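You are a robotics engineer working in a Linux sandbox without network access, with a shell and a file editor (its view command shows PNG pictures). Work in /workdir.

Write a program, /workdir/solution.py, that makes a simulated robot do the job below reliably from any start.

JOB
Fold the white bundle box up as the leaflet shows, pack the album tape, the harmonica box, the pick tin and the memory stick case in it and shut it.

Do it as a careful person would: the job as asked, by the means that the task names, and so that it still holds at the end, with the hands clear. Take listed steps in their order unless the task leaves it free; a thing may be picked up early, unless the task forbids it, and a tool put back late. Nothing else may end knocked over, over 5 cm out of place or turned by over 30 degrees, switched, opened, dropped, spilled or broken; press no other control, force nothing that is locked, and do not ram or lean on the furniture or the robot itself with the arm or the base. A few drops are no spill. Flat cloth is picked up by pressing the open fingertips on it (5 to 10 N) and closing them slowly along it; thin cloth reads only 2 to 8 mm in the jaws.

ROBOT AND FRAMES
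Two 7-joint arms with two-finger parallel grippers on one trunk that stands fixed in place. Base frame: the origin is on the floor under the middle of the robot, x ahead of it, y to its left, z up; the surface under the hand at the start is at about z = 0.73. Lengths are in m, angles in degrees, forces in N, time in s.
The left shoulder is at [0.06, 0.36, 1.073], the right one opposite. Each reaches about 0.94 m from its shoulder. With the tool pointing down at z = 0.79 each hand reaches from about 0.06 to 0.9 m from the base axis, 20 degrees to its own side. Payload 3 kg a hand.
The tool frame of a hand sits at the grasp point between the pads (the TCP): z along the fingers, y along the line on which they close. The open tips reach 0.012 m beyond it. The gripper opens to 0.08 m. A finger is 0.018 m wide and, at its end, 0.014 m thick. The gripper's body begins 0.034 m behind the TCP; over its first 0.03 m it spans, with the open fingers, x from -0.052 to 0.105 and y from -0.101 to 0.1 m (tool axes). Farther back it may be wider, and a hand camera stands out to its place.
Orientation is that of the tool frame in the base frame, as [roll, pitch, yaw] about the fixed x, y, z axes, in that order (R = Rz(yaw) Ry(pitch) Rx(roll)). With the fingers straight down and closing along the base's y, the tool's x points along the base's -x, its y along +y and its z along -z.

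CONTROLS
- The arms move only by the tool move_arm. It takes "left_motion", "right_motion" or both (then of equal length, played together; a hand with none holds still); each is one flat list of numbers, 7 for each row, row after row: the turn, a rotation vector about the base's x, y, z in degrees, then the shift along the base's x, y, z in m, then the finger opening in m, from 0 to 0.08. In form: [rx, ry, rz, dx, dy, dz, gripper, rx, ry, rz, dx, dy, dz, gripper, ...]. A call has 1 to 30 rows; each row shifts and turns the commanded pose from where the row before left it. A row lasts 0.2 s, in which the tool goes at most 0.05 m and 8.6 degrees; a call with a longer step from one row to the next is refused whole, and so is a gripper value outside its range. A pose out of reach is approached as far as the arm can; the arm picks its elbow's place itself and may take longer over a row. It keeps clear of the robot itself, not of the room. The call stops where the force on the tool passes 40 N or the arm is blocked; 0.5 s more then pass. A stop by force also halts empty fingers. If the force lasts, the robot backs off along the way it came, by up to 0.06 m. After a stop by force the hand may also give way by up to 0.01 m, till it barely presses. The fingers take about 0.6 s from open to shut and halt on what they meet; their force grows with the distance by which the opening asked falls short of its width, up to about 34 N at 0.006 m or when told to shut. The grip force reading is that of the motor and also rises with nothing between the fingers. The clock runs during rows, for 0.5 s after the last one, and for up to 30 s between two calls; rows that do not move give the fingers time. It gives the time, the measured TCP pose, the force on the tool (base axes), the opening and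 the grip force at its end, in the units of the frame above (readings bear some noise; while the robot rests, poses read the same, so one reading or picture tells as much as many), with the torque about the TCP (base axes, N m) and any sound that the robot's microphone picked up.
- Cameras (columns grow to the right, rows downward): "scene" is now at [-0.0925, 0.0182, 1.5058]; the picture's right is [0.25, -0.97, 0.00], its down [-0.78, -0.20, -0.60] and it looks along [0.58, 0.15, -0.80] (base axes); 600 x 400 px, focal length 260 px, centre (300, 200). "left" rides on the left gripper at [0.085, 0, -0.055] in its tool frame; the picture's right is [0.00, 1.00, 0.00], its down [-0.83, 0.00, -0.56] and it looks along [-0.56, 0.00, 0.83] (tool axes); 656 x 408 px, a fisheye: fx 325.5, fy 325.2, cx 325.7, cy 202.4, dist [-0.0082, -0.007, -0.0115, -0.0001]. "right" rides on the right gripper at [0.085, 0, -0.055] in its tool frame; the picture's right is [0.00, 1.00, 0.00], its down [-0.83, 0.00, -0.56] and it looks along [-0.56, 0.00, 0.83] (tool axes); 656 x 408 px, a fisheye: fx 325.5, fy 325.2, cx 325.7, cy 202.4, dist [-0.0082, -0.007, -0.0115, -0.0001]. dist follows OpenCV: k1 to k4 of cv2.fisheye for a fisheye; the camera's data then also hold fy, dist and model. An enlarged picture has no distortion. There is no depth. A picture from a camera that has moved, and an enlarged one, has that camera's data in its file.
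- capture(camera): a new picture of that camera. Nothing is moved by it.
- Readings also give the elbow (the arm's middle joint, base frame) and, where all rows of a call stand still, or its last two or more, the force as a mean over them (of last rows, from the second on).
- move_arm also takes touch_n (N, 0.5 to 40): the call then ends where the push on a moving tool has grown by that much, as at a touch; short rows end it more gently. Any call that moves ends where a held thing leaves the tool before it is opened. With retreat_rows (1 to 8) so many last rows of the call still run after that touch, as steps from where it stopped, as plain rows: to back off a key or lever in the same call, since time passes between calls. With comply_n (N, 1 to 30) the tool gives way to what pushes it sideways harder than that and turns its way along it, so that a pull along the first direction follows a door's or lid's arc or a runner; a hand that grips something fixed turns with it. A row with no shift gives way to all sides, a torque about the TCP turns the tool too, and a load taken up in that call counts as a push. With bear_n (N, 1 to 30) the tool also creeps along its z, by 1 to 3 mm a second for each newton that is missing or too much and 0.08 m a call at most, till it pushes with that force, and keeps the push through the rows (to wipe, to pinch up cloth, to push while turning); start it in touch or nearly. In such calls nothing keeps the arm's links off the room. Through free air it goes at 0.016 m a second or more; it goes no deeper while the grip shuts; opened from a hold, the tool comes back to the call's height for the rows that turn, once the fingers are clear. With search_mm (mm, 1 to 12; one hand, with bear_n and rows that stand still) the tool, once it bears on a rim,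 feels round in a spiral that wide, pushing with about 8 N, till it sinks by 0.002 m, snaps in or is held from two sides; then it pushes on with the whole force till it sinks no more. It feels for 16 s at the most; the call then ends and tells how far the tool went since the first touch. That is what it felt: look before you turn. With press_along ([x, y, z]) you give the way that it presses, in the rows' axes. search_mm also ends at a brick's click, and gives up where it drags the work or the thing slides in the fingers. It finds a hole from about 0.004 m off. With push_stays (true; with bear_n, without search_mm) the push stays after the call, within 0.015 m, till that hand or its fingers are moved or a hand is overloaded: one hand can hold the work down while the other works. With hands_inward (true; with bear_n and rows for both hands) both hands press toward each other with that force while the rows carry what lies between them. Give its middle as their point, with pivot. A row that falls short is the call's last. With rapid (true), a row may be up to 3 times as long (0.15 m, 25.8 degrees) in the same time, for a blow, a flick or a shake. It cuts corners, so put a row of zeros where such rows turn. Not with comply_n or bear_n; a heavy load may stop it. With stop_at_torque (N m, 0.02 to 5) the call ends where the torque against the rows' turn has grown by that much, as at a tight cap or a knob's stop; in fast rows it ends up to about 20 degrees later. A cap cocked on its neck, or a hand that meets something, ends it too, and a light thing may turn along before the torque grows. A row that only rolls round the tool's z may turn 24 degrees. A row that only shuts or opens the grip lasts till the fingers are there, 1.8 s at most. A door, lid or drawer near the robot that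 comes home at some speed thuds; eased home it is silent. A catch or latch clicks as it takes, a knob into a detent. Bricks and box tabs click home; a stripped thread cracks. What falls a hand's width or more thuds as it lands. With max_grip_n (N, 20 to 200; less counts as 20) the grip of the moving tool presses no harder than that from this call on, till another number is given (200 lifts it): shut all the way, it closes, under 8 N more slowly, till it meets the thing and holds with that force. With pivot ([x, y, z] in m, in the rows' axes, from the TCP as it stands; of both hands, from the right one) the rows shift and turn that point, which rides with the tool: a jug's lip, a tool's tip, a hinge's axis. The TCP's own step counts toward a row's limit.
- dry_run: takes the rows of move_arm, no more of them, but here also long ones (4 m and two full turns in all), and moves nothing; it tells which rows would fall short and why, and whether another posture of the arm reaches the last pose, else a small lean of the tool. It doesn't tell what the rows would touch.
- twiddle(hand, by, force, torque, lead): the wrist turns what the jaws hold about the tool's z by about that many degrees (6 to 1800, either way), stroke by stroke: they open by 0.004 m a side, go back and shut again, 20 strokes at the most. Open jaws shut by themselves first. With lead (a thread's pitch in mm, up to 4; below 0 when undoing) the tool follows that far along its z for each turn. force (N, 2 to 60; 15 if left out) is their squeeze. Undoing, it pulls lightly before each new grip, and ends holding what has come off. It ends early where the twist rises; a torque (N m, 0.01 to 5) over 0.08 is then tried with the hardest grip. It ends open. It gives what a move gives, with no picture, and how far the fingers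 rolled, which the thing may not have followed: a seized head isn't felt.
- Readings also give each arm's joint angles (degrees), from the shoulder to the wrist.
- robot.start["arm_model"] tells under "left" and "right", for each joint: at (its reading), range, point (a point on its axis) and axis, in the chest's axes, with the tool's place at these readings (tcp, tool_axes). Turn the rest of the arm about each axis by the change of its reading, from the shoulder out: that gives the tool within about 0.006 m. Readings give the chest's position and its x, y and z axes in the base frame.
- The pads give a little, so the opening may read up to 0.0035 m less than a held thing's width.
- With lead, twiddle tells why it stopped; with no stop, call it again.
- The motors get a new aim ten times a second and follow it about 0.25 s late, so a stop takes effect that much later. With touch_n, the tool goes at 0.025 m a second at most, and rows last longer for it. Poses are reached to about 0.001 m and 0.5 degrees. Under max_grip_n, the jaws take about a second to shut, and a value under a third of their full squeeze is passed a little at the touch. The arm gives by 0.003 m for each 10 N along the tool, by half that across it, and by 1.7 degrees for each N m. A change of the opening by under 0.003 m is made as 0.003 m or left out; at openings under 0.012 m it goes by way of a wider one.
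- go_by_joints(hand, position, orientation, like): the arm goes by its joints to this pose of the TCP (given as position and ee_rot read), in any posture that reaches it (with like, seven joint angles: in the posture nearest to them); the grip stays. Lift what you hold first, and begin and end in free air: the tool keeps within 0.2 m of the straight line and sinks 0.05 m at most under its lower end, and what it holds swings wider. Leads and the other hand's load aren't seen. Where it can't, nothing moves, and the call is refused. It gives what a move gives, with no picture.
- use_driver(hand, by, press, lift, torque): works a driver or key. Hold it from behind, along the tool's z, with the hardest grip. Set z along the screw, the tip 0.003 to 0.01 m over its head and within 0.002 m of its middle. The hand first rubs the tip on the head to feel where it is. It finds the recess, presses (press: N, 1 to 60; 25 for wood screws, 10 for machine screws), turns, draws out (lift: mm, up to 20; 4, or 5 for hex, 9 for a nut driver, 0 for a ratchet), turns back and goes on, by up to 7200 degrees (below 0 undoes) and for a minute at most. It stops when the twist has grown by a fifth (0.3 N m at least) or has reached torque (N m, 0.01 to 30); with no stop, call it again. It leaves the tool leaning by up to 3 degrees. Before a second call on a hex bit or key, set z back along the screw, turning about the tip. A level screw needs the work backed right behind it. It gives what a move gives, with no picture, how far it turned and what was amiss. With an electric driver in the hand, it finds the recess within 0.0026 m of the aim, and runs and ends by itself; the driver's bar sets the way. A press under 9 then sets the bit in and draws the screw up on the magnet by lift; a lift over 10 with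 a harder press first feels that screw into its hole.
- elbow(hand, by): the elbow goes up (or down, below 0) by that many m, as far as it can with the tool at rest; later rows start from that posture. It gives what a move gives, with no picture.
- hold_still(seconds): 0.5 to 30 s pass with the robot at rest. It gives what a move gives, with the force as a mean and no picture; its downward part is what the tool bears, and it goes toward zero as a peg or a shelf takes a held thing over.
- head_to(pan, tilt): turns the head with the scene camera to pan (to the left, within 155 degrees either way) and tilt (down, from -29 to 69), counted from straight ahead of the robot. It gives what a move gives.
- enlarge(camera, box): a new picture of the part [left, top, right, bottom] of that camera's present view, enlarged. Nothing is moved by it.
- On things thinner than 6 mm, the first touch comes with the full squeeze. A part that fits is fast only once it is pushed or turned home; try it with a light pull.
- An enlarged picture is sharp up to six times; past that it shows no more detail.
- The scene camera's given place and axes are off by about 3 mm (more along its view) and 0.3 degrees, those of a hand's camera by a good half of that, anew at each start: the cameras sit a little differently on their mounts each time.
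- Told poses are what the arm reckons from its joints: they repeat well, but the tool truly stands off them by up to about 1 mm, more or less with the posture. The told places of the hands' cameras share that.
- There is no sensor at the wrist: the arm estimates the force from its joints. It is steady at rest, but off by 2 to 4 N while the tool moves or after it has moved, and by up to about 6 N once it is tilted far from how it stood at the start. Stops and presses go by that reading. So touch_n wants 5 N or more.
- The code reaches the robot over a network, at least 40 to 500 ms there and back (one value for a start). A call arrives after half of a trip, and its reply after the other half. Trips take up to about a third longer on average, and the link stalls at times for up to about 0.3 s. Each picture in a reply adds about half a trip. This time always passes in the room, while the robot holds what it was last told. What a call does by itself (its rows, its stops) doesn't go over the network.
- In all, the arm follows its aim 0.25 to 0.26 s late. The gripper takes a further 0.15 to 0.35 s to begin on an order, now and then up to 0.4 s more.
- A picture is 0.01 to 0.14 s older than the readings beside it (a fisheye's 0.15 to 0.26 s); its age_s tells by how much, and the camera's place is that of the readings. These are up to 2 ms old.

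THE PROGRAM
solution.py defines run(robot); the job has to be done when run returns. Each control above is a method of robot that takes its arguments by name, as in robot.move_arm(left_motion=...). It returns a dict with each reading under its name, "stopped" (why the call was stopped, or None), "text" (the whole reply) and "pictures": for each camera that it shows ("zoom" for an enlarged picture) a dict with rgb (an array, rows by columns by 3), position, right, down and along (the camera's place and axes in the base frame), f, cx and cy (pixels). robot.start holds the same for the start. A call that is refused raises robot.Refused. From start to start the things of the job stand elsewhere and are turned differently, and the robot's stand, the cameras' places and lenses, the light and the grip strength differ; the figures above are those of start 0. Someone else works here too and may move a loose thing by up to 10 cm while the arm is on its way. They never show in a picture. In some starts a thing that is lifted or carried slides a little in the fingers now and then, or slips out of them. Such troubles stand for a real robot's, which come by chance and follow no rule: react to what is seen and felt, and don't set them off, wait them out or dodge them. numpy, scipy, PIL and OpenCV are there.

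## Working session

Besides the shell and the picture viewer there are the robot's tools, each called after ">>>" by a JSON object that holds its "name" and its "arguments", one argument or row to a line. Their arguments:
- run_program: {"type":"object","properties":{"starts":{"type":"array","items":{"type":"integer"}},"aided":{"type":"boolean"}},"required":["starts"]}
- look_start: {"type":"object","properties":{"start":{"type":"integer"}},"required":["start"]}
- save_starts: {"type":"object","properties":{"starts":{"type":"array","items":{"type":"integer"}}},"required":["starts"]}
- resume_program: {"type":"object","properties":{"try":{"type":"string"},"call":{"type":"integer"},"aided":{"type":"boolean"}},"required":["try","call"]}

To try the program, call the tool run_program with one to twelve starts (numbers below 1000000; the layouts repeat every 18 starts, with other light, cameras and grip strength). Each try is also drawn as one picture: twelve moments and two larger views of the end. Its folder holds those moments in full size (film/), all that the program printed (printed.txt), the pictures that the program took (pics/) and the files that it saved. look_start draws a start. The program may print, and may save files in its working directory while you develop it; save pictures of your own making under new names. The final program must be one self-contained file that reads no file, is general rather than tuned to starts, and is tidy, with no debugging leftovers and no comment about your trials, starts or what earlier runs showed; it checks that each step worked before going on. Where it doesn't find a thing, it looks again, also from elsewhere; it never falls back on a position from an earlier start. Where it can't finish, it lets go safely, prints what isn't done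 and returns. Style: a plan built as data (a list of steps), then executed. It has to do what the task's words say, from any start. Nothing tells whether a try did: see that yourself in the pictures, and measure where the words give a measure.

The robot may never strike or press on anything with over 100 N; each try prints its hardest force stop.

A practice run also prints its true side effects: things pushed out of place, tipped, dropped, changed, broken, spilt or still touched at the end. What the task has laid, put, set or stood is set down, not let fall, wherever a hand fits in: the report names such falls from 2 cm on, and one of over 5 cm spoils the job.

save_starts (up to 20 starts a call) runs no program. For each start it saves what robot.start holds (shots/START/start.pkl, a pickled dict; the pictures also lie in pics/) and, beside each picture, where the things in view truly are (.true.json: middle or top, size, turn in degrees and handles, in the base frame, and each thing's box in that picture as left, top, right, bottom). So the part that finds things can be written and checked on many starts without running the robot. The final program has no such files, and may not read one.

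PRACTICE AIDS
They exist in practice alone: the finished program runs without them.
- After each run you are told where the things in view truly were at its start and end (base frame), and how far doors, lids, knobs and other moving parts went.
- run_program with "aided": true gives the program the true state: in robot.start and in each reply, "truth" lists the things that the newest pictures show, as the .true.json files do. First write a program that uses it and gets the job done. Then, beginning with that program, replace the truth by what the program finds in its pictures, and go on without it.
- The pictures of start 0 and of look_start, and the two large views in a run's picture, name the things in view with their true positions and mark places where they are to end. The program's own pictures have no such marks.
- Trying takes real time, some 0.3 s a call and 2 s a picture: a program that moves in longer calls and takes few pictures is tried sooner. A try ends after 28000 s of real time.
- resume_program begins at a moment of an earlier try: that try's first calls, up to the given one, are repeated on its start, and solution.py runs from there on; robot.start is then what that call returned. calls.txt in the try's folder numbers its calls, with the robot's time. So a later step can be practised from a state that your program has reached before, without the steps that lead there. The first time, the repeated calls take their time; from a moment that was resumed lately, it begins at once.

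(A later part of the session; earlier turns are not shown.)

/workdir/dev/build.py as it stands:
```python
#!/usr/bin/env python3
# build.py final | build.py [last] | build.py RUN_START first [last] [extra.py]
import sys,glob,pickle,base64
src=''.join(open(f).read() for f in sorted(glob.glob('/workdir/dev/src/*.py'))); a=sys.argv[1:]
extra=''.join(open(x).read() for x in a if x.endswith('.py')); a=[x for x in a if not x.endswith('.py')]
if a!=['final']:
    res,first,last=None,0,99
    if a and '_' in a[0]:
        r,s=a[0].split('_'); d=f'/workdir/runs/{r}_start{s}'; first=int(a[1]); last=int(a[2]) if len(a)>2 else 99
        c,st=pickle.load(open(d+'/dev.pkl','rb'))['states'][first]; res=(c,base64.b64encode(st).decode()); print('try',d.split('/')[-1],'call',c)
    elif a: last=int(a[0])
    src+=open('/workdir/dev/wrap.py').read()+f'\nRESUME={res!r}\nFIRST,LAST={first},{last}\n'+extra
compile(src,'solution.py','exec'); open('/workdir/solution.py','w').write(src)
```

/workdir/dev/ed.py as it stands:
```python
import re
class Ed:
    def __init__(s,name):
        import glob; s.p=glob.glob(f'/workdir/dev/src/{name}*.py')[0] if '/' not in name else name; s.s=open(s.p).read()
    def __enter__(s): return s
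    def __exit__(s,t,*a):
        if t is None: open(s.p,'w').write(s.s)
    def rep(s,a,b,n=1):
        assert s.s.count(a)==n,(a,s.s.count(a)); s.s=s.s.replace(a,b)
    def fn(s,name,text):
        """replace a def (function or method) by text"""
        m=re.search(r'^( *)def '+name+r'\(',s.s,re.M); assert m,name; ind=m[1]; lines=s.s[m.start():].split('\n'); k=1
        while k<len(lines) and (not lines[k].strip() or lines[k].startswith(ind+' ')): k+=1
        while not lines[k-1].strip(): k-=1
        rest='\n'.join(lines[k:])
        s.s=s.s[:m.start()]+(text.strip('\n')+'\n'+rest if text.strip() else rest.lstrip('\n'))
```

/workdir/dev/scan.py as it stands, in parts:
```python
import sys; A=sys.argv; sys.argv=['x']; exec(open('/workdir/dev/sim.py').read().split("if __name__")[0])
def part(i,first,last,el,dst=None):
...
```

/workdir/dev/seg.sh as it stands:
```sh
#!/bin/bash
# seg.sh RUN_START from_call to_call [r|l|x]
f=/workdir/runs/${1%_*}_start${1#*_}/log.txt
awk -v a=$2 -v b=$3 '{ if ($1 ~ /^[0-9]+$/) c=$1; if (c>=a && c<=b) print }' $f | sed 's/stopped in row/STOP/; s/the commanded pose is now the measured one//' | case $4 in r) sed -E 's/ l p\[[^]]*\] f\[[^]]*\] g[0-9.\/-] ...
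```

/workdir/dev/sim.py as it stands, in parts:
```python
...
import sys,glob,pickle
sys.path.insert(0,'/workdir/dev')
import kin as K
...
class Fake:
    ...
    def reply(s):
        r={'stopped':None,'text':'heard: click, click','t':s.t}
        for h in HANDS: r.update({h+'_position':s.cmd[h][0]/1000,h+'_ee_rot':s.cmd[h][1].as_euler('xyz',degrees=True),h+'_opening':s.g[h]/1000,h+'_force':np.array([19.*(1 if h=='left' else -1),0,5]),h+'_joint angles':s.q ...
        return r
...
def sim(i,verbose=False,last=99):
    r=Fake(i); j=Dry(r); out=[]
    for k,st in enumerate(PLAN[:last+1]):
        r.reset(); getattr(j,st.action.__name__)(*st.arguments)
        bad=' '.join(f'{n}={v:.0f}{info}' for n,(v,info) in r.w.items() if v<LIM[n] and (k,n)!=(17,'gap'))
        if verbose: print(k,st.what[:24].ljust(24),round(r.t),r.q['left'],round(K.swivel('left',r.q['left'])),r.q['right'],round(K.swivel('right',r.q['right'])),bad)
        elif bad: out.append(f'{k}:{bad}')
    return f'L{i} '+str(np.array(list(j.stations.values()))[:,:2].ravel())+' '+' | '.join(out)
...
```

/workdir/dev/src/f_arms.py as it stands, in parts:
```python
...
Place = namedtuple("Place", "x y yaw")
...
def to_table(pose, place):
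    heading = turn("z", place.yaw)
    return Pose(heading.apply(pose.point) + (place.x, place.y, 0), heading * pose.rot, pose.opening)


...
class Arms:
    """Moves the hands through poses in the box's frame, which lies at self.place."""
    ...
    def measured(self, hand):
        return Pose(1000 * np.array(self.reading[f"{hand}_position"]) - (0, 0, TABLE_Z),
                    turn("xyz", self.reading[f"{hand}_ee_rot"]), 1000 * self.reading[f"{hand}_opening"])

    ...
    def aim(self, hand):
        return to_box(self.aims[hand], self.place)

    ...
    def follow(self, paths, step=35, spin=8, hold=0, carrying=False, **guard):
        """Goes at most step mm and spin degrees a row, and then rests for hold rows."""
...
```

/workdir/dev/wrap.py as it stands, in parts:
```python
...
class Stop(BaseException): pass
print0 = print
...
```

>>> {"name": "run_program", "arguments": {
  "starts": [22,25,19,20,23,30],
  "aided": true
}}

```text
start 22: the program ran to its end; ended at 334 s after 183 calls; force stops 1, the hardest at 40 N; side effects: none; picture: runs/110_start22/film.png
truly, at the start (base frame, m): white bundle box middle [0.462, 0.224, 0.731], turned 17.0 degrees; album tape middle [0.536, -0.065, 0.773], turned -78.0 degrees; white bundle box inside top [0.461, 0.226, 0.733], turned 17.0 degrees; harmonica box middle [0.448, -0.083, 0.751], turned -78.0 degrees; pick tin middle [0.354, -0.051, 0.748], turned -78.0 degrees; memory stick case middle [0.373, -0.144, 0.747], turned -78.0 degrees; box leaflet middle [0.741, 0.329, 0.863], turned -90.0 degrees; white bundle box right side middle [0.588, 0.264, 0.731], turned to 0.0 degrees (shut 90.0, open 0.0); white bundle box right back ear middle [0.554, 0.37, 0.731], turned to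 0.0 degrees (shut 90.0, open 0.0); bundle goods board middle [0.443, -0.084, 0.742], turned -78.0 degrees; white bundle box back wall middle [0.428, 0.331, 0.731], turned to -0.0 degrees (shut 90.0, open 0.0); white bundle box right front ear middle [0.621, 0.156, 0.731], turned to -0.0 degrees (shut 90.0, open 0.0); white bundle box front wall middle [0.495, 0.117, 0.731], turned to -0.0 degrees (shut 90.0, open 0.0); white bundle box right lid wing middle [0.511, 0.473, 0.731], turned to 0.0 degrees (shut 90.0, open 0.0); white bundle box wall top middle [0.504, 0.089, 0.731], turned to -0.0 degrees (shut 90.0, open 0.0); white bundle box inner wall middle [0.513, 0.062, 0.731], turned to -0.0 degrees (shut 90.0, open 0.0)
truly, at the end (base frame, m): white bundle box middle [0.359, 0.277, 0.732], turned 8.0 degrees; album tape middle [0.536, -0.065, 0.773], turned -78.0 degrees; white bundle box inside top [0.359, 0.279, 0.733], turned 8.0 degrees; harmonica box middle [0.448, -0.083, 0.751], turned -78.0 degrees; pick tin middle [0.354, -0.051, 0.748], turned -78.0 degrees; memory stick case middle [0.373, -0.144, 0.747], turned -78.0 degrees; white bundle box right side middle [0.469, 0.292, 0.757], turned to 80.4 degrees (shut 90.0, open 0.0); white bundle box right back ear middle [0.454, 0.403, 0.757], turned to -0.7 degrees (shut 90.0, open 0.0); white bundle box left side middle [0.228, 0.259, 0.733], turned to 3.6 degrees (shut 90.0, open 0.0); white bundle box left front ear middle [0.244, 0.148, 0.733], turned to 0.1 degrees (shut 90.0, open 0.0); white bundle box left back ear middle [0.213, 0.37, 0.733], turned to 0.1 degrees (shut 90.0, open 0.0); white bundle box right front ear middle [0.484, 0.181, 0.757], turned to -0.8 degrees (shut 90.0, open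 0.0); white bundle box back wall middle [0.344, 0.388, 0.732], turned to -0.0 degrees (shut 90.0, open 0.0); white bundle box right lid wing middle [0.45, 0.514, 0.732], turned to 0.6 degrees (shut 90.0, open 0.0); white bundle box front wall middle [0.374, 0.166, 0.732], turned to 0.1 degrees (shut 90.0, open 0.0); box leaflet middle [0.741, 0.329, 0.863], turned -90.0 degrees
truly, parts that move: white bundle box right side turns from 90 (shut) to 0 (open) degrees: 0 at the start, 0 to 138.2 on the way, 80.4 at the end; white bundle box right back ear turns from 90 (shut) to 0 (open) degrees: 0 at the start, -5.5 to 0 on the way, -0.7 at the end; white bundle box back wall turns from 90 (shut) to 0 (open) degrees: -0 at the start, -0.1 to 0.3 on the way, -0 at the end; white bundle box right front ear turns from 90 (shut) to 0 (open) degrees: -0 at the start, -5.4 to 0.1 on the way, -0.8 at the end; white bundle box front wall turns from 90 (shut) to 0 (open) degrees: -0 at the start, -0 to 0.2 on the way, 0.1 at the end; white bundle box right lid wing turns from 90 (shut) to 0 (open) degrees: 0 at the start, 0 to 0.7 on the way, 0.6 at the end; white bundle box wall top turns from 90 (shut) to 0 (open) degrees: -0 at the start, -0 to 0.2 on the way, 0.2 at the end; white bundle box inner wall turns from 90 (shut) to 0 (open) degrees: -0 at the start, -0 to -0 on the way, 0 at the end
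1 TROUBLE at call 7
 ! lay the blank ready: stopped in row 16 (right hand): the force on the tool passed its limit at 40 N
6 TROUBLE at call 81
 ! raise the sides: out of reach, approached as far as the arm can: row 1 (row 1: the arm would meet the robot's body; short by 0.004 m and 4.0 degrees)
 ! raise the near side: the card has sprung back
 ! raise the near side: the card has sprung back
 ! raise the near side: the card has sprung back
8 TROUBLE at call 128
 ! raise the sides: could not raise the near side
3 TROUBLE at call 151
 ! raise the sides: out of reach, approached as far as the arm can: row 4 (row 4: the arm would meet the robot's body; short by 0.004 m and 0.0 degrees)
3 TROUBLE at call 174
 ! raise the sides: out of reach, approached as far as the arm can: row 4 (row 4: the arm would meet the robot's body; short by 0.004 m and 0.0 degrees)
 ! Not done: raise the sides; fold the ears in and lock the front wall over them; fold the lid's wings; fold the lid's flap and raise the back wall; pack the album tape; pack the harmonica box; pack the pick tin; pack the memory stick case; shut the lid
END ns=4 fs=80 nfe=0 ffe=-1 nbe=0 fbe=-1 front=0 top=0 inner=0 back=-0 lid=0 nw=0 fw=1 flap=0

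start 25: the program ran to its end; ended at 651 s after 324 calls; force stops 0; side effects: none; picture: runs/110_start25/film.png
truly, at the start (base frame, m): white bundle box middle [0.458, 0.266, 0.731], turned -11.0 degrees; album tape middle [0.531, -0.107, 0.773], turned -95.0 degrees; white bundle box inside top [0.458, 0.268, 0.733], turned -11.0 degrees; harmonica box middle [0.441, -0.098, 0.751], turned -95.0 degrees; pick tin middle [0.361, -0.041, 0.748], turned -95.0 degrees; memory stick case middle [0.352, -0.135, 0.747], turned -95.0 degrees; white bundle box right side middle [0.587, 0.242, 0.731], turned to 0.0 degrees (shut 90.0, open 0.0); white bundle box back wall middle [0.479, 0.377, 0.731], turned to -0.0 degrees (shut 90.0, open 0.0); bundle goods board middle [0.436, -0.098, 0.742], turned -95.0 degrees; white bundle box front wall middle [0.437, 0.156, 0.731], turned to -0.0 degrees (shut 90.0, open 0.0); white bundle box right back ear middle [0.608, 0.351, 0.731], turned to 0.0 degrees (shut 90.0, open 0.0); white bundle box wall top middle [0.431, 0.128, 0.731], turned to -0.0 degrees (shut 90.0, open 0.0); white bundle box right front ear middle [0.566, 0.131, 0.731], turned to -0.0 degrees (shut 90.0, open 0.0); box leaflet middle [0.748, 0.263, 0.863], turned -91.0 degrees; white bundle box left side middle [0.328, 0.291, 0.731], turned to 0.0 degrees (shut 90.0, open 0.0); white bundle box inner wall middle [0.426, 0.1, 0.731], turned to -0.0 degrees (shut 90.0, open 0.0)
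truly, at the end (base frame, m): white bundle box wall top middle [0.512, 0.053, 0.783], turned to 88.4 degrees (shut 90.0, open 0.0); white bundle box lid middle [0.504, 0.143, 0.78], turned to 93.8 degrees (shut 90.0, open 0.0); white bundle box back wall middle [0.498, 0.224, 0.757], turned to 87.6 degrees (shut 90.0, open 0.0); white bundle box front wall middle [0.512, 0.05, 0.757], turned to 89.4 degrees (shut 90.0, open 0.0); white bundle box inner wall middle [0.511, 0.057, 0.758], turned to 90.8 degrees (shut 90.0, open 0.0); white bundle box lid flap middle [0.511, 0.061, 0.757], turned to 86.0 degrees (shut 90.0, open 0.0); white bundle box left back ear middle [0.42, 0.213, 0.757], turned to 89.5 degrees (shut 90.0, open 0.0); white bundle box left front ear middle [0.435, 0.047, 0.757], turned to 89.6 degrees (shut 90.0, open 0.0); bundle goods board middle [0.436, -0.098, 0.742], turned -95.0 degrees; white bundle box left lid wing middle [0.405, 0.132, 0.761], turned to 95.2 degrees (shut 90.0, open 0.0); white bundle box right side middle [0.611, 0.145, 0.757], turned to 89.8 degrees (shut 90.0, open 0.0); white bundle box left side middle [0.399, 0.127, 0.757], turned to 89.9 degrees (shut 90.0, open 0.0); box leaflet middle [0.748, 0.263, 0.863], turned -91.0 degrees
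truly, parts that move: white bundle box right side turns from 90 (shut) to 0 (open) degrees: 0 at the start, 0 to 134.4 on the way, 89.8 at the end; white bundle box back wall turns from 90 (shut) to 0 (open) degrees: -0 at the start, -0.1 to 90.5 on the way, 87.6 at the end; white bundle box front wall turns from 90 (shut) to 0 (open) degrees: -0 at the start, -0.1 to 91.1 on the way, 89.4 at the end; white bundle box right back ear turns from 90 (shut) to 0 (open) degrees: 0 at the start, -0.3 to 163.3 on the way, 89.5 at the end; white bundle box wall top turns from 90 (shut) to 0 (open) degrees: -0 at the start, -0 to 97.8 on the way, 88.4 at the end; white bundle box right front ear turns from 90 (shut) to 0 (open) degrees: -0 at the start, -0.3 to 172 on the way, 89.6 at the end; white bundle box left side turns from 90 (shut) to 0 (open) degrees: 0 at the start, 0 to 143.7 on the way, 89.9 at the end; white bundle box inner wall turns from 90 (shut) to 0 (open) degrees: -0 at the start, -0 to 109.4 on the way, 90.8 at the end
12 196 err 0.5 -0.9 yaw -0.7/0 ns=82~3/90 fs=91~1/90 FIXED ns
14 222 err 0.9 -0.9 yaw -0.6/-1 fs=90~1/90 ffe=83~14/93 FIXED ffe
22 363 err -0.9 -1.4 yaw 23.2/23 (inner 95/91) nw=19~2/12 FIXED nw
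35 648 err -0.0 1.4 yaw 5.0/5 (inner 95/91) back=90~1/88 lid=100~1/94 (flap 58/86) FIXED lid
 ! The box is folded, packed and shut.
END ns=90 fs=90 nfe=90 ffe=90 nbe=90 fbe=90 front=89 top=88 inner=91 back=88 lid=94 nw=95 fw=98 flap=86

start 19: the program ran to its end; ended at 711 s after 367 calls; force stops 3, the hardest at 40 N; side effects: none; picture: runs/110_start19/film.png
truly, at the start (base frame, m): white bundle box middle [0.453, 0.217, 0.731], turned 16.0 degrees; album tape middle [0.547, -0.146, 0.773], turned -92.0 degrees; white bundle box inside top [0.453, 0.219, 0.733], turned 16.0 degrees; harmonica box middle [0.457, -0.143, 0.751], turned -92.0 degrees; pick tin middle [0.374, -0.091, 0.748], turned -92.0 degrees; memory stick case middle [0.371, -0.186, 0.747], turned -92.0 degrees; white bundle box right side middle [0.58, 0.254, 0.731], turned to 0.0 degrees (shut 90.0, open 0.0); white bundle box back wall middle [0.422, 0.325, 0.731], turned to -0.0 degrees (shut 90.0, open 0.0); bundle goods board middle [0.452, -0.143, 0.742], turned -92.0 degrees; white bundle box right back ear middle [0.549, 0.361, 0.731], turned to 0.0 degrees (shut 90.0, open 0.0); white bundle box front wall middle [0.485, 0.109, 0.731], turned to -0.0 degrees (shut 90.0, open 0.0); white bundle box right front ear middle [0.612, 0.146, 0.731], turned to -0.0 degrees (shut 90.0, open 0.0); white bundle box wall top middle [0.493, 0.082, 0.731], turned to -0.0 degrees (shut 90.0, open 0.0); white bundle box left side middle [0.327, 0.18, 0.731], turned to 0.0 degrees (shut 90.0, open 0.0); white bundle box inner wall middle [0.501, 0.054, 0.731], turned to -0.0 degrees (shut 90.0, open 0.0); white bundle box left back ear middle [0.295, 0.287, 0.731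], turned to 0.0 degrees (shut 90.0, open 0.0)
truly, at the end (base frame, m): white bundle box wall top middle [0.518, -0.006, 0.783], turned to 89.4 degrees (shut 90.0, open 0.0); white bundle box lid middle [0.51, 0.084, 0.78], turned to 94.4 degrees (shut 90.0, open 0.0); white bundle box back wall middle [0.503, 0.164, 0.757], turned to 87.7 degrees (shut 90.0, open 0.0); white bundle box front wall middle [0.518, -0.01, 0.757], turned to 89.4 degrees (shut 90.0, open 0.0); white bundle box inner wall middle [0.518, -0.003, 0.758], turned to 89.8 degrees (shut 90.0, open 0.0); white bundle box lid flap middle [0.517, 0.002, 0.755], turned to 85.4 degrees (shut 90.0, open 0.0); bundle goods board middle [0.452, -0.143, 0.742], turned -92.0 degrees; white bundle box left front ear middle [0.441, -0.013, 0.757], turned to 89.6 degrees (shut 90.0, open 0.0); white bundle box left lid wing middle [0.41, 0.073, 0.76], turned to 92.3 degrees (shut 90.0, open 0.0); white bundle box right side middle [0.617, 0.086, 0.757], turned to 90.0 degrees (shut 90.0, open 0.0); white bundle box left side middle [0.405, 0.068, 0.757], turned to 89.9 degrees (shut 90.0, open 0.0); box leaflet middle [0.773, 0.246, 0.863], turned -92.0 degrees
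truly, parts that move: white bundle box right side turns from 90 (shut) to 0 (open) degrees: 0 at the start, 0 to 139.1 on the way, 90 at the end; white bundle box back wall turns from 90 (shut) to 0 (open) degrees: -0 at the start, -0.1 to 90.5 on the way, 87.7 at the end; white bundle box right back ear turns from 90 (shut) to 0 (open) degrees: 0 at the start, -6.8 to 164 on the way, 89.5 at the end; white bundle box front wall turns from 90 (shut) to 0 (open) degrees: -0 at the start, -0.1 to 91 on the way, 89.4 at the end; white bundle box right front ear turns from 90 (shut) to 0 (open) degrees: -0 at the start, -6.8 to 170.9 on the way, 89.6 at the end; white bundle box wall top turns from 90 (shut) to 0 (open) degrees: -0 at the start, -0 to 96.9 on the way, 89.4 at the end; white bundle box left side turns from 90 (shut) to 0 (open) degrees: 0 at the start, 0 to 142.2 on the way, 89.9 at the end; white bundle box inner wall turns from 90 (shut) to 0 (open) degrees: -0 at the start, -0 to 100.3 on the way, 89.8 at the end
1 TROUBLE at call 7
 ! lay the blank ready: stopped in row 6 (left hand): the force on the tool passed its limit at 40 N
1 TROUBLE at call 16
 ! lay the blank ready: stopped in row 4 (left hand): the force on the tool passed its limit at 40 N
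4 TROUBLE at call 54
 ! raise the sides: stopped in row 6 (right hand): the force on the tool passed its limit at 40 N
17 341 err -0.8 -1.1 yaw 2.6/3 front=89~1/89 top=87~15/90 inner=95~15/90 FIXED inner
31 TROUBLE at call 288
 ! pack the harmonica box: stopped in row 6 (right hand): the held thing left the tool; the commanded pose is now the measured one
35 708 err -0.4 -0.4 yaw 4.9/5 back=88~1/88 lid=101~2/94 (flap 56/85) FIXED lid
 ! The box is folded, packed and shut.
END ns=90 fs=90 nfe=90 ffe=90 nbe=90 fbe=90 front=89 top=89 inner=90 back=88 lid=94 nw=92 fw=97 flap=85

start 20: the program ran to its end; ended at 711 s after 421 calls; force stops 0; side effects: none; picture: runs/110_start20/film.png
truly, at the start (base frame, m): white bundle box middle [0.523, 0.122, 0.731], turned -2.0 degrees; album tape middle [0.591, -0.292, 0.773], turned -99.0 degrees; white bundle box inside top [0.523, 0.124, 0.733], turned -2.0 degrees; harmonica box middle [0.502, -0.277, 0.751], turned -99.0 degrees; pick tin middle [0.426, -0.214, 0.748], turned -99.0 degrees; memory stick case middle [0.411, -0.308, 0.747], turned -99.0 degrees; box leaflet middle [0.817, 0.106, 0.863], turned -93.0 degrees; white bundle box right front ear middle [0.651, 0.004, 0.731], turned to -0.0 degrees (shut 90.0, open 0.0); white bundle box right side middle [0.655, 0.117, 0.731], turned to 0.0 degrees (shut 90.0, open 0.0); white bundle box front wall middle [0.519, 0.01, 0.731], turned to -0.0 degrees (shut 90.0, open 0.0); white bundle box wall top middle [0.518, -0.019, 0.731], turned to -0.0 degrees (shut 90.0, open 0.0); white bundle box inner wall middle [0.517, -0.048, 0.731], turned to -0.0 degrees (shut 90.0, open 0.0); white bundle box right back ear middle [0.659, 0.229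, 0.731], turned to 0.0 degrees (shut 90.0, open 0.0); bundle goods board middle [0.497, -0.276, 0.742], turned -99.0 degrees; white bundle box back wall middle [0.528, 0.234, 0.731], turned to -0.0 degrees (shut 90.0, open 0.0); white bundle box left front ear middle [0.387, 0.014, 0.731], turned to -0.0 degrees (shut 90.0, open 0.0)
truly, at the end (base frame, m): white bundle box middle [0.512, -0.04, 0.731], turned 5.0 degrees; white bundle box wall top middle [0.52, -0.124, 0.783], turned to 88.8 degrees (shut 90.0, open 0.0); white bundle box lid middle [0.512, -0.033, 0.78], turned to 94.2 degrees (shut 90.0, open 0.0); white bundle box back wall middle [0.505, 0.047, 0.757], turned to 87.7 degrees (shut 90.0, open 0.0); white bundle box front wall middle [0.52, -0.127, 0.757], turned to 89.4 degrees (shut 90.0, open 0.0); white bundle box inner wall middle [0.519, -0.12, 0.758], turned to 90.4 degrees (shut 90.0, open 0.0); bundle goods board middle [0.497, -0.276, 0.742], turned -99.0 degrees; white bundle box lid flap middle [0.519, -0.115, 0.756], turned to 85.5 degrees (shut 90.0, open 0.0); white bundle box left back ear middle [0.428, 0.036, 0.757], turned to 89.5 degrees (shut 90.0, open 0.0); white bundle box left front ear middle [0.443, -0.13, 0.757], turned to 89.6 degrees (shut 90.0, open 0.0); white bundle box left lid wing middle [0.411, -0.045, 0.76], turned to 92.3 degrees (shut 90.0, open 0.0); white bundle box left side middle [0.406, -0.05, 0.757], turned to 90.2 degrees (shut 90.0, open 0.0); white bundle box right side middle [0.618, -0.031, 0.757], turned to 90.1 degrees (shut 90.0, open 0.0); box leaflet middle [0.817, 0.106, 0.863], turned -93.0 degrees
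truly, parts that move: white bundle box right front ear turns from 90 (shut) to 0 (open) degrees: -0 at the start, -5 to 172 on the way, 89.6 at the end; white bundle box right side turns from 90 (shut) to 0 (open) degrees: 0 at the start, 0 to 138 on the way, 90.1 at the end; white bundle box front wall turns from 90 (shut) to 0 (open) degrees: -0 at the start, -0.1 to 91.1 on the way, 89.4 at the end; white bundle box wall top turns from 90 (shut) to 0 (open) degrees: -0 at the start, -0 to 97.9 on the way, 88.8 at the end; white bundle box inner wall turns from 90 (shut) to 0 (open) degrees: -0 at the start, -0 to 109.9 on the way, 90.4 at the end; white bundle box right back ear turns from 90 (shut) to 0 (open) degrees: 0 at the start, -5.2 to 163.5 on the way, 89.5 at the end; white bundle box back wall turns from 90 (shut) to 0 (open) degrees: -0 at the start, -0.1 to 90.5 on the way, 87.7 at the end; white bundle box left front ear turns from 90 (shut) to 0 (open) degrees: -0 at the start, -13.8 to 172 on the way, 89.6 at the end
 ! lock its tabs: the tabs do not click home
30 TROUBLE at call 311
 ! pack the album tape: the album tape is not seen
30 TROUBLE at call 325
 ! pack the album tape: stopped in row 4 (right hand): the held thing left the tool; the commanded pose is now the measured one
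34 693 err 0.0 -3.5 yaw 4.7/5 (nbe 84/90) (inner 95/90) back=85~1/90 lid=69~1/63 FIXED back,lid
 ! The box is folded, packed and shut.
END ns=90 fs=90 nfe=90 ffe=90 nbe=90 fbe=90 front=89 top=89 inner=90 back=88 lid=94 nw=92 fw=97 flap=86

start 23: the program ran to its end; ended at 728 s after 349 calls; force stops 1, the hardest at 40 N; side effects: none; picture: runs/110_start23/film.png
truly, at the start (base frame, m): white bundle box middle [0.489, 0.069, 0.731], turned 6.0 degrees; album tape middle [0.409, -0.286, 0.773], turned 107.0 degrees; white bundle box inside top [0.489, 0.07, 0.733], turned 6.0 degrees; harmonica box middle [0.496, -0.26, 0.751], turned 107.0 degrees; pick tin middle [0.591, -0.283, 0.748], turned 107.0 degrees; memory stick case middle [0.564, -0.192, 0.747], turned 107.0 degrees; bundle goods board middle [0.5, -0.258, 0.742], turned 107.0 degrees; white bundle box left side middle [0.358, 0.054, 0.731], turned to 0.0 degrees (shut 90.0, open 0.0); white bundle box left front ear middle [0.37, -0.058, 0.731], turned to -0.0 degrees (shut 90.0, open 0.0); white bundle box left back ear middle [0.346, 0.165, 0.731], turned to 0.0 degrees (shut 90.0, open 0.0); white bundle box front wall middle [0.501, -0.043, 0.731], turned to -0.0 degrees (shut 90.0, open 0.0); white bundle box back wall middle [0.477, 0.18, 0.731], turned to -0.0 degrees (shut 90.0, open 0.0); white bundle box wall top middle [0.505, -0.072, 0.731], turned to -0.0 degrees (shut 90.0, open 0.0); white bundle box inner wall middle [0.508, -0.1, 0.731], turned to -0.0 degrees (shut 90.0, open 0.0); white bundle box right side middle [0.62, 0.083, 0.731], turned to 0.0 degrees (shut 90.0, open 0.0); white bundle box left lid wing middle [0.344, 0.277, 0.731], turned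 to 0.0 degrees (shut 90.0, open 0.0)
truly, at the end (base frame, m): white bundle box wall top middle [0.519, -0.087, 0.783], turned to 89.2 degrees (shut 90.0, open 0.0); white bundle box lid middle [0.512, 0.003, 0.78], turned to 94.0 degrees (shut 90.0, open 0.0); white bundle box back wall middle [0.506, 0.084, 0.757], turned to 87.7 degrees (shut 90.0, open 0.0); white bundle box front wall middle [0.52, -0.09, 0.757], turned to 89.4 degrees (shut 90.0, open 0.0); white bundle box inner wall middle [0.519, -0.083, 0.758], turned to 90.0 degrees (shut 90.0, open 0.0); white bundle box lid flap middle [0.519, -0.079, 0.756], turned to 85.7 degrees (shut 90.0, open 0.0); white bundle box left back ear middle [0.428, 0.073, 0.757], turned to 89.5 degrees (shut 90.0, open 0.0); bundle goods board middle [0.5, -0.258, 0.742], turned 107.0 degrees; white bundle box left front ear middle [0.442, -0.093, 0.757], turned to 89.6 degrees (shut 90.0, open 0.0); white bundle box left lid wing middle [0.411, -0.007, 0.76], turned to 91.9 degrees (shut 90.0, open 0.0); white bundle box right side middle [0.619, 0.005, 0.757], turned to 89.5 degrees (shut 90.0, open 0.0); white bundle box left side middle [0.406, -0.012, 0.757], turned to 89.8 degrees (shut 90.0, open 0.0); box leaflet middle [0.803, 0.11, 0.863], turned -90.0 degrees
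truly, parts that move: white bundle box left side turns from 90 (shut) to 0 (open) degrees: 0 at the start, 0 to 143.6 on the way, 89.8 at the end; white bundle box left front ear turns from 90 (shut) to 0 (open) degrees: -0 at the start, -16.5 to 171.8 on the way, 89.6 at the end; white bundle box left back ear turns from 90 (shut) to 0 (open) degrees: 0 at the start, -16.8 to 159.8 on the way, 89.5 at the end; white bundle box front wall turns from 90 (shut) to 0 (open) degrees: -0 at the start, -0.1 to 91.1 on the way, 89.4 at the end; white bundle box back wall turns from 90 (shut) to 0 (open) degrees: -0 at the start, -0.1 to 90.5 on the way, 87.7 at the end; white bundle box wall top turns from 90 (shut) to 0 (open) degrees: -0 at the start, -0 to 97.8 on the way, 89.2 at the end; white bundle box inner wall turns from 90 (shut) to 0 (open) degrees: -0 at the start, -0 to 109.8 on the way, 90 at the end; white bundle box right side turns from 90 (shut) to 0 (open) degrees: 0 at the start, 0 to 138.9 on the way, 89.5 at the end
12 201 err 1.4 -0.1 yaw 0.8/1 ns=83~5/89 fs=90~1/90 FIXED ns
17 308 err 1.2 0.0 yaw 1.0/1 front=92~1/89 top=88~15/89 inner=95~15/90 FIXED inner
22 383 err 0.8 -0.8 yaw 32.8/33 nw=17~3/12 FIXED nw
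25 TROUBLE at call 207
 ! fold the lid's wings: stopped in row 5 (left hand): the force on the tool passed its limit at 40 N
 ! The box is folded, packed and shut.
END ns=90 fs=90 nfe=90 ffe=90 nbe=90 fbe=89 front=89 top=89 inner=90 back=88 lid=94 nw=92 fw=99 flap=86

start 30: the program ran to its end; ended at 776 s after 433 calls; force stops 0; side effects: none; picture: runs/110_start30/film.png
truly, at the start (base frame, m): white bundle box middle [0.576, 0.251, 0.731], turned 30.0 degrees; album tape middle [0.552, -0.226, 0.773], turned -174.0 degrees; white bundle box inside top [0.575, 0.252, 0.733], turned 30.0 degrees; harmonica box middle [0.543, -0.137, 0.751], turned -174.0 degrees; pick tin middle [0.585, -0.047, 0.748], turned -174.0 degrees; memory stick case middle [0.49, -0.057, 0.747], turned -174.0 degrees; white bundle box back wall middle [0.52, 0.348, 0.731], turned to -0.0 degrees (shut 90.0, open 0.0); white bundle box lid middle [0.467, 0.441, 0.731], turned to -0.0 degrees (shut 90.0, open 0.0); white bundle box left back ear middle [0.406, 0.282, 0.731], turned to 0.0 degrees (shut 90.0, open 0.0); white bundle box right back ear middle [0.635, 0.414, 0.731], turned to 0.0 degrees (shut 90.0, open 0.0); white bundle box left side middle [0.461, 0.185, 0.731], turned to 0.0 degrees (shut 90.0, open 0.0); white bundle box right side middle [0.691, 0.317, 0.731], turned to 0.0 degrees (shut 90.0, open 0.0); white bundle box left lid wing middle [0.359, 0.383, 0.731], turned to 0.0 degrees (shut 90.0, open 0.0); white bundle box right lid wing middle [0.571, 0.505, 0.731], turned to 0.0 degrees (shut 90.0, open 0.0); bundle goods board middle [0.543, -0.132, 0.742], turned -174.0 degrees; white bundle box front wall middle [0.632, 0.154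, 0.731], turned to -0.0 degrees (shut 90.0, open 0.0)
truly, at the end (base frame, m): white bundle box middle [0.53, 0.134, 0.731], turned 4.0 degrees; white bundle box wall top middle [0.536, 0.05, 0.783], turned to 88.3 degrees (shut 90.0, open 0.0); white bundle box back wall middle [0.523, 0.221, 0.757], turned to 87.7 degrees (shut 90.0, open 0.0); white bundle box lid middle [0.529, 0.141, 0.78], turned to 94.4 degrees (shut 90.0, open 0.0); white bundle box front wall middle [0.536, 0.047, 0.757], turned to 89.4 degrees (shut 90.0, open 0.0); white bundle box inner wall middle [0.535, 0.054, 0.758], turned to 90.9 degrees (shut 90.0, open 0.0); white bundle box left back ear middle [0.446, 0.211, 0.757], turned to 89.5 degrees (shut 90.0, open 0.0); white bundle box lid flap middle [0.535, 0.059, 0.755], turned to 85.4 degrees (shut 90.0, open 0.0); bundle goods board middle [0.543, -0.132, 0.742], turned -174.0 degrees; white bundle box left front ear middle [0.459, 0.045, 0.757], turned to 89.6 degrees (shut 90.0, open 0.0); white bundle box left lid wing middle [0.427, 0.131, 0.76], turned to 88.7 degrees (shut 90.0, open 0.0); white bundle box left side middle [0.423, 0.126, 0.757], turned to 90.2 degrees (shut 90.0, open 0.0); white bundle box right side middle [0.636, 0.142, 0.757], turned to 89.6 degrees (shut 90.0, open 0.0); box leaflet middle [0.871, 0.268, 0.863], turned -91.0 degrees
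truly, parts that move: white bundle box back wall turns from 90 (shut) to 0 (open) degrees: -0 at the start, -0 to 90.5 on the way, 87.7 at the end; white bundle box lid turns from 90 (shut) to 0 (open) degrees: -0 at the start, -1.1 to 94.4 on the way, 94.4 at the end; white bundle box left back ear turns from 90 (shut) to 0 (open) degrees: 0 at the start, -11.3 to 157.8 on the way, 89.5 at the end; white bundle box right back ear turns from 90 (shut) to 0 (open) degrees: 0 at the start, -1.6 to 163.5 on the way, 89.7 at the end; white bundle box left side turns from 90 (shut) to 0 (open) degrees: 0 at the start, -0.1 to 141.3 on the way, 90.2 at the end; white bundle box right side turns from 90 (shut) to 0 (open) degrees: 0 at the start, 0 to 135.6 on the way, 89.6 at the end; white bundle box left lid wing turns from 90 (shut) to 0 (open) degrees: 0 at the start, -0.3 to 155.4 on the way, 88.7 at the end; white bundle box right lid wing turns from 90 (shut) to 0 (open) degrees: 0 at the start, 0 to 164.7 on the way, 96.5 at the end
15 246 err -0.2 0.4 yaw 2.4/3 (nbe 83/88) front=26~1/25 top=2~9/7 inner=12~9/9 FIXED top
32 TROUBLE at call 338
 ! pack the pick tin: stopped in row 4 (right hand): the held thing left the tool; the commanded pose is now the measured one
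32 TROUBLE at call 381
 ! pack the pick tin: the pick tin is not seen clearly
35 773 err 0.3 -1.0 yaw 4.3/4 (inner 95/91) back=87~1/88 lid=104~1/94 (flap 57/85) FIXED lid
 ! The box is folded, packed and shut.
END ns=90 fs=90 nfe=90 ffe=90 nbe=90 fbe=90 front=89 top=88 inner=91 back=88 lid=94 nw=89 fw=96 flap=85
```

```bash
cd /workdir/dev; export OMP_NUM_THREADS=1; python3 - <<'EOF'
import sys; sys.path.insert(0,'/workdir/dev')
from ed import Ed
with Ed('/workdir/dev/sim.py') as e:
    e.rep("h+'_opening':s.g[h]/1000","h+'_opening':max(s.g[h],2.7)/1000")
EOF
./seg.sh 110_22 1 16 x 210 | grep -v FIT | head -16; echo; ./seg.sh 110_19 1 18 x 210 | grep -v FIT | head -22; ./seg.sh 110_19 50 55 x 210
```

```text
 1 move t5.5 l p[70. 162.2 144.8] f[0.1 -0.9 0. ] g0.0/17 r p[-20.1 -104. 142. ] f[0.6 -1.4 -0.1] g0.0/17 
 LOOK n226 d0.3 0s 4 err 0.2 0.6 yaw 17.6/17
 5 move t8.6 l p[70.2 162.3 26.7] f[-1. 0.6 -0.4] g0.0/17 r p[-20. -105.1 23.8] f[0.1 -0.3 0.7] g0.0/18 
 6 move t10.1 l p[70.1 162.5 16.6] f[-1.5 1. 9.9] g0.0/17 r p[-20.3 -105.1 14.7] f[-2.8 -2.5 9.4] g0.0/17 
 7 move t13.8 l p[75.4 199.1 17.3] f[-0.2 -0.9 2.7] g0.0/17 r p[-81.4 -33.2 14.8] f[1. -0.8 2.5] g0.0/0 STOP 16 (right hand): the force on the tool passed its limit at 40 N (the readings are from after the stop
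 @ ['take_step:1473', 'take_step:1349', 'drag_blank:861', 'slide:603'] STOP 16 (right hand): the force on the tool passed its limit at 40 N
 !! lay the blank ready: STOP 16 (right hand): the force on the tool passed its limit at 40 N
 8 move t17.9 l p[75.4 199. 17.3] f[-0.2 -0.2 3. ] g0.0/16 r p[-80.7 -33.8 189.4] f[0.6 -0.8 -0.4] g10.3/0 
 9 move t21.9 l p[77.9 206.9 188.5] f[0.6 -0.4 -1.8] g9.9/0 r p[-80.5 -33.6 189.4] f[0.8 -0.1 0.5] g10.3/0 
== 0 find the blank and the goods (call 9)
== 1 lay the blank square (call 9)
 10 move t27.4 l p[69.9 162. 142.7] f[0.9 1.8 -0.3] g0.0/18 r p[-20.2 -104.5 141.8] f[0.4 -0.8 -0.3] g0.0/17 
 LOOK n262 d0.3 0s 13 err 0.5 0.1 yaw 6.4/6
 14 move t30.4 l p[70.3 161.5 24.7] f[-1.1 0. 0.7] g0.0/17 r p[-19.5 -106. 23.8] f[1.8 0.4 0. ] g0.0/17 
 15 move t31.9 l p[70. 161.3 16.2] f[-3.1 -2. 14.1] g0.0/17 r p[-19.7 -105.1 14.6] f[-1.2 -2.5 8.9] g0.0/18 
 16 move t34.1 l p[69.4 164.9 16.1] f[1.3 -0.7 11.8] g0.0/18 r p[-48.5 -90.8 14.6] f[4.9 -4.1 6.6] g0.0/17 

 1 move t6.3 l p[69.1 161.4 144.6] f[-1.3 -0.9 1.4] g0.0/18 r p[-20.3 -104.8 142.5] f[-1. -0.8 1.2] g0.0/18 
 LOOK n269 d0.3 1s 4 err -1.3 -0.8 yaw 16.2/16
 5 move t9.6 l p[69.8 162.3 26.6] f[-0.2 -0. 2.7] g0.0/19 r p[-20.4 -104.5 24.9] f[-1.4 -0.1 2.2] g0.0/18 
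 6 move t11.1 l p[69.3 161.3 16.5] f[-2.8 -0.5 11.2] g0.0/19 r p[-20.2 -104.9 15.2] f[-4.6 -2.6 10.3] g0.0/18 
 7 move t12.9 l p[85.7 136.2 18.6] f[-0.4 -0.9 2.5] g9.9/1 r p[-50.1 -109.1 15.5] f[-1.7 1. -0.2] g0.0/18 STOP 6 (left hand): the force on the tool passed its limit at 40 N (the readings are from after the stop
 @ ['take_step:1473', 'take_step:1349', 'drag_blank:861', 'slide:603'] STOP 6 (left hand): the force on the tool passed its limit at 40 N
 !! lay the blank ready: STOP 6 (left hand): the force on the tool passed its limit at 40 N
 8 move t17.0 l p[85.5 137.5 17. ] f[-1.4 -0. 4.1] g0.0/0 r p[-49.9 -109.4 189.4] f[-0.3 -0.7 0.8] g9.9/0 
 9 move t20.7 l p[86.7 147.1 187.7] f[-1.6 1.5 1. ] g9.9/0 r p[-49.6 -109.2 189.1] f[-0. -0.5 0.9] g9.9/0 
== 0 find the blank and the goods (call 9)
== 1 lay the blank square (call 9)
 10 move t25.3 l p[69.7 164. 142. ] f[-1.7 -0.5 1. ] g0.0/19 r p[-19.6 -104.7 141.4] f[-1.2 0.6 2.9] g0.0/19 
 LOOK n284 d0.3 0s 13 err -0.8 -1.2 yaw 8.2/8
 14 move t28.5 l p[69.7 162.8 24.1] f[-0.9 -0.3 1.6] g0.0/19 r p[-19.7 -104.4 24.4] f[-1.3 -0.7 1.8] g0.0/19 
 15 move t30.0 l p[69.2 163.9 16. ] f[-5.2 -2.2 16.6] g0.0/19 r p[-19.7 -104.6 15.2] f[-5.2 -2.7 12.6] g0.0/19 
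 16 move t31.4 l p[74.5 158.5 17.1] f[-4.7 -1.1 8.5] g0.0/0 r p[-25.6 -107.7 15.3] f[-1.9 -0.6 1.4] g0.0/18 STOP 4 (left hand): the force on the tool passed its limit at 40 N (the readings are from after the st
 @ ['take_step:1473', 'take_step:1349', 'drag_blank:861', 'slide:603'] STOP 4 (left hand): the force on the tool passed its limit at 40 N
 !! lay the blank ready: STOP 4 (left hand): the force on the tool passed its limit at 40 N
 17 move t35.5 l p[74.6 158.5 17. ] f[-2.8 -1.4 4.9] g0.0/0 r p[-26. -107.5 190.1] f[-2.2 -0.9 0.3] g9.9/0 
 18 move t39.6 l p[74.8 166.6 188.1] f[-2. 0.3 1.5] g9.9/0 r p[-25.9 -107.5 189.7] f[-1.6 -0.5 0.1] g9.9/0 
== 0 find the blank and the goods (call 18)
== 1 lay the blank square (call 18)
 50 move t80.3 l p[116.2 51.5 27.5] f[17. 1.6 0.4] g80.1/8 r p[-122.7 28.7 14. ] f[-16.4 -9. 23.2] g80.1/0 
 51 move t82.0 l p[113.3 51.6 34.9] f[17.7 2.5 4.1] g80.1/8 r p[-122.7 28.7 14. ] f[-16.3 -8.8 23.2] g80.1/0 
 52 move t83.7 l p[109.6 51.4 41.9] f[16.9 1.4 8.7] g80.1/9 r p[-122.7 28.8 13.9] f[-16.1 -8.5 23. ] g80.1/0 
 53 move t85.4 l p[105.3 51.5 47.8] f[13.7 0.9 9.6] g79.8/8 r p[-122.7 28.8 13.9] f[-16. -8.5 22.9] g80.1/0 
 54 move t87.5 l p[117.5 49.7 32.8] f[-2.1 -1.1 1.2] g76.4/0 r p[-120.8 29.5 14.1] f[-3.2 -0.3 3.4] g80.1/0 STOP 6 (right hand): the force on the tool passed its limit at 40 N (the readings are from after the s
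 @ ['take_step:1473', 'take_step:1349', 'start_crease:901', 'move:598'] STOP 6 (right hand): the force on the tool passed its limit at 40 N
 !! raise the sides: STOP 6 (right hand): the force on the tool passed its limit at 40 N
 55 move t90.8 l p[117.5 49.8 32.8] f[-1.7 -1.1 1.2] g76.4/0 r p[-122.9 30.5 158.3] f[-1.1 -0.7 -0.6] g80.1/0 right hand out of reach, approached as far as the arm can: row 13 (row 13: the arm would meet the ot
```

```bash
cd /workdir/dev; export OMP_NUM_THREADS=1; ./seg.sh 110_23 203 208 x 210; cat pics.py; sed -n 1,12p /workdir/runs/110_start19/calls.txt | cut -c1-150
```

```text
 205 move t416.6 l p[142.7 244.6 26.5] f[-1.6 -0.3 -0.2] g33.9/0 r p[-162.1 236.8 24. ] f[0. -0.7 3.2] g33.8/0 
 206 move t419.4 l p[113.9 244.5 15.6] f[4.3 -0.3 3.2] g33.9/0 r p[-153.1 236.9 13.3] f[-9.8 0.1 2.1] g33.8/0 
 207 move t421.2 l p[114. 244.6 17.7] f[-1.5 -0.9 3.2] g33.9/0 r p[-146.2 236.6 24.6] f[0.3 0.3 1.6] g33.8/0 STOP 5 (left hand): the force on the tool passed its limit at 40 N (the readings are from after the s
 @ ['take_step:1349', 'raise_panel:937', 'go:932', 'move:598'] STOP 5 (left hand): the force on the tool passed its limit at 40 N
 !! fold the lid's wings: STOP 5 (left hand): the force on the tool passed its limit at 40 N
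 208 move t425.2 l p[114. 244.6 17.9] f[-1.6 -0. 3.2] g33.9/0 r p[-148. 237. 188.9] f[0.6 0.1 1.3] g43.7/0 
# pics.py cols scale RUN_START:call[,call..] ...   (pictures by call number)
import sys,re,glob
from PIL import Image,ImageDraw
def files(run):
    r,s=run.split('_'); d=f'/workdir/runs/{r}_start{s}'
    caps=[int(l.split()[0].rstrip(':.')) for l in open(d+'/calls.txt') if re.match(r'\s*\d+',l) and re.search(r'capture|enlarge',l)]
    fs=[f for f in sorted(glob.glob(d+'/pics/*.png'),key=lambda f:int(f.split('/')[-1].split('_')[0])) if '/000_' not in f]
    return dict(zip(caps[::-1],fs[::-1]))
if __name__=='__main__':
    cols,sc=int(sys.argv[1]),float(sys.argv[2]); ims=[]
    for a in sys.argv[3:]:
        run,cs=a.split(':'); F=files(run)
        for c in cs.split(','):
            im=Image.open(F[int(c)]).convert('RGB').resize((int(640*sc),int(400*sc)),Image.LANCZOS); ImageDraw.Draw(im).text((3,3),f'{run}:{c}',fill=(255,255,0)); ims.append(im)
    w,h=ims[0].size; W=Image.new('RGB',(w*cols,h*-(-len(ims)//cols)))
    for i,im in enumerate(ims): W.paste(im,(i%cols*w,i//cols*h))
    W.save('/tmp/a.png')
1 6.3 s move_arm
2 6.8 s capture
3 7.2 s capture
4 7.5 s capture
5 9.6 s move_arm
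6 11.1 s move_arm
7 12.9 s move_arm
8 17.0 s move_arm
9 20.7 s move_arm
10 25.3 s move_arm
11 25.8 s capture
12 26.2 s capture
```

```bash
cd /workdir/dev; export OMP_NUM_THREADS=1; cat > /tmp/y.py <<'EOF'

def slide(self, hands, goal):
    places = [Place(*place) for place in np.linspace(self.place, goal, 13)[1:]]
    poses = {h: self.aim(h) for h in hands}
    for place in places[:8]:
        self.follow({h: [to_table(poses[h], place)] for h in hands}, step=9, spin=3)
        print0(*[f'{h[0]} lag {self.measured(h).point - self.aims[h].point} f {np.array(self.reading[h + "_force"])} m {10*np.array(self.reading[h + "_moment"])}' for h in hands])
    raise Stop()
Arms.slide = slide
EOF
python3 build.py 1 /tmp/y.py
```

```text
(no output)
```

>>> {"name": "run_program", "arguments": {
  "starts": [19],
  "aided": true
}}

```text
start 19: the program ran to its end; ended at 20 s after 20 calls; force stops 0; side effects: bundle front is still touched; bundle lid is still touched; picture: runs/111_start19/film.png
truly, at the start (base frame, m): white bundle box middle [0.453, 0.217, 0.731], turned 16.0 degrees; album tape middle [0.547, -0.146, 0.773], turned -92.0 degrees; white bundle box inside top [0.453, 0.219, 0.733], turned 16.0 degrees; harmonica box middle [0.457, -0.143, 0.751], turned -92.0 degrees; pick tin middle [0.374, -0.091, 0.748], turned -92.0 degrees; memory stick case middle [0.371, -0.186, 0.747], turned -92.0 degrees; white bundle box right side middle [0.58, 0.254, 0.731], turned to 0.0 degrees (shut 90.0, open 0.0); white bundle box back wall middle [0.422, 0.325, 0.731], turned to -0.0 degrees (shut 90.0, open 0.0); bundle goods board middle [0.452, -0.143, 0.742], turned -92.0 degrees; white bundle box right back ear middle [0.549,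 0.361, 0.731], turned to 0.0 degrees (shut 90.0, open 0.0); white bundle box front wall middle [0.485, 0.109, 0.731], turned to -0.0 degrees (shut 90.0, open 0.0); white bundle box right front ear middle [0.612, 0.146, 0.731], turned to -0.0 degrees (shut 90.0, open 0.0); white bundle box wall top middle [0.493, 0.082, 0.731], turned to -0.0 degrees (shut 90.0, open 0.0); white bundle box left side middle [0.327, 0.18, 0.731], turned to 0.0 degrees (shut 90.0, open 0.0); white bundle box inner wall middle [0.501, 0.054, 0.731], turned to -0.0 degrees (shut 90.0, open 0.0); white bundle box left back ear middle [0.295, 0.287, 0.731], turned to 0.0 degrees (shut 90.0, open 0.0)
truly, at the end (base frame, m): white bundle box middle [0.449, 0.206, 0.731], turned 8.0 degrees; album tape middle [0.547, -0.146, 0.773], turned -92.0 degrees; white bundle box inside top [0.448, 0.207, 0.733], turned 8.0 degrees; harmonica box middle [0.457, -0.143, 0.751], turned -92.0 degrees; pick tin middle [0.374, -0.091, 0.748], turned -92.0 degrees; memory stick case middle [0.371, -0.186, 0.747], turned -92.0 degrees; white bundle box front wall middle [0.465, 0.095, 0.731], turned to -0.0 degrees (shut 90.0, open 0.0); white bundle box wall top middle [0.469, 0.066, 0.731], turned to 0.2 degrees (shut 90.0, open 0.0); white bundle box inner wall middle [0.473, 0.038, 0.732], turned to 0.0 degrees (shut 90.0, open 0.0); white bundle box right back ear middle [0.563, 0.335, 0.732], turned to 0.0 degrees (shut 90.0, open 0.0); white bundle box back wall middle [0.432, 0.317, 0.731], turned to -0.0 degrees (shut 90.0, open 0.0); white bundle box right lid wing middle [0.537, 0.444, 0.732], turned to 0.3 degrees (shut 90.0, open 0.0); white bundle box lid middle [0.417, 0.423, 0.731], turned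 to 0.0 degrees (shut 90.0, open 0.0); white bundle box left front ear middle [0.334, 0.075, 0.732], turned to 0.0 degrees (shut 90.0, open 0.0); white bundle box left side middle [0.318, 0.187, 0.732], turned to 0.0 degrees (shut 90.0, open 0.0); white bundle box right front ear middle [0.595, 0.113, 0.732], turned to 0.0 degrees (shut 90.0, open 0.0)
truly, parts that move: white bundle box right side turns from 90 (shut) to 0 (open) degrees: 0 at the start, 0 to 0 on the way, 0 at the end; white bundle box back wall turns from 90 (shut) to 0 (open) degrees: -0 at the start, -0 to -0 on the way, -0 at the end; white bundle box right back ear turns from 90 (shut) to 0 (open) degrees: 0 at the start, 0 to 0 on the way, 0 at the end; white bundle box front wall turns from 90 (shut) to 0 (open) degrees: -0 at the start, -0 to -0 on the way, -0 at the end; white bundle box right front ear turns from 90 (shut) to 0 (open) degrees: -0 at the start, -0 to -0 on the way, 0 at the end; white bundle box wall top turns from 90 (shut) to 0 (open) degrees: -0 at the start, -0 to 0.2 on the way, 0.2 at the end; white bundle box left side turns from 90 (shut) to 0 (open) degrees: 0 at the start, 0 to 0 on the way, 0 at the end; white bundle box inner wall turns from 90 (shut) to 0 (open) degrees: -0 at the start, -0 to -0 on the way, 0 at the end
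l lag [-1.2  0.2  3.1] f [-6.1  2.  11.7] m [ 0.8 -0.3 -0.6] r lag [1.5 1.2 4.3] f [3.3 0.2 7.5] m [ 0.  -1.1  1.2]
l lag [-1.1  0.5  3.3] f [-4.2  2.2 11.2] m [ 0.1 -0.4  0.1] r lag [2.5 1.7 4.3] f [3.5 0.8 8.5] m [ 0.4 -2.5  1.3]
l lag [-1.2  0.4  3.4] f [-5.8  3.3 11.1] m [ 1.1 -0.6 -0.4] r lag [2.1 1.4 4.4] f [ 2.4 -0.2  9.1] m [ 0.4 -1.3  1.9]
l lag [-1.1  0.4  3.1] f [-5.9  4.3 11.1] m [ 0.8  0.4 -1.6] r lag [2.  0.9 4.3] f [1.7 1.3 6.5] m [-0.2 -1.1  1.2]
l lag [-1.   0.2  3. ] f [-5.9  3.4 10.9] m [-0.8  2.5 -0.2] r lag [1.8 0.8 4.4] f [ 1.1 -2.7  9.4] m [-1.3 -1.   0.9]
l lag [-0.9  0.6  3.2] f [-6.3  3.9 11.1] m [ 2.1 -0.8  1.4] r lag [2.6 1.2 4.3] f [ 2.  -1.8  9.6] m [ 0.7 -0.8 -1.1]
l lag [-0.8  0.7  3.1] f [-4.1  2.3  9.2] m [ 1.5 -2.8 -0.7] r lag [1.7 0.7 4.3] f [1.8 0.6 8.4] m [-0.4 -2.1 -0.1]
l lag [-1.4  1.   3.2] f [-4.6  3.   9.8] m [1.9 0.3 0.5] r lag [2.3 0.9 4.3] f [ 1.4 -1.1  8. ] m [-0.8 -1.5  0.1]
END ns=0 fs=0 nfe=0 ffe=0 nbe=0 fbe=0 front=-0 top=0 inner=0 back=-0 lid=0 fw=0
```

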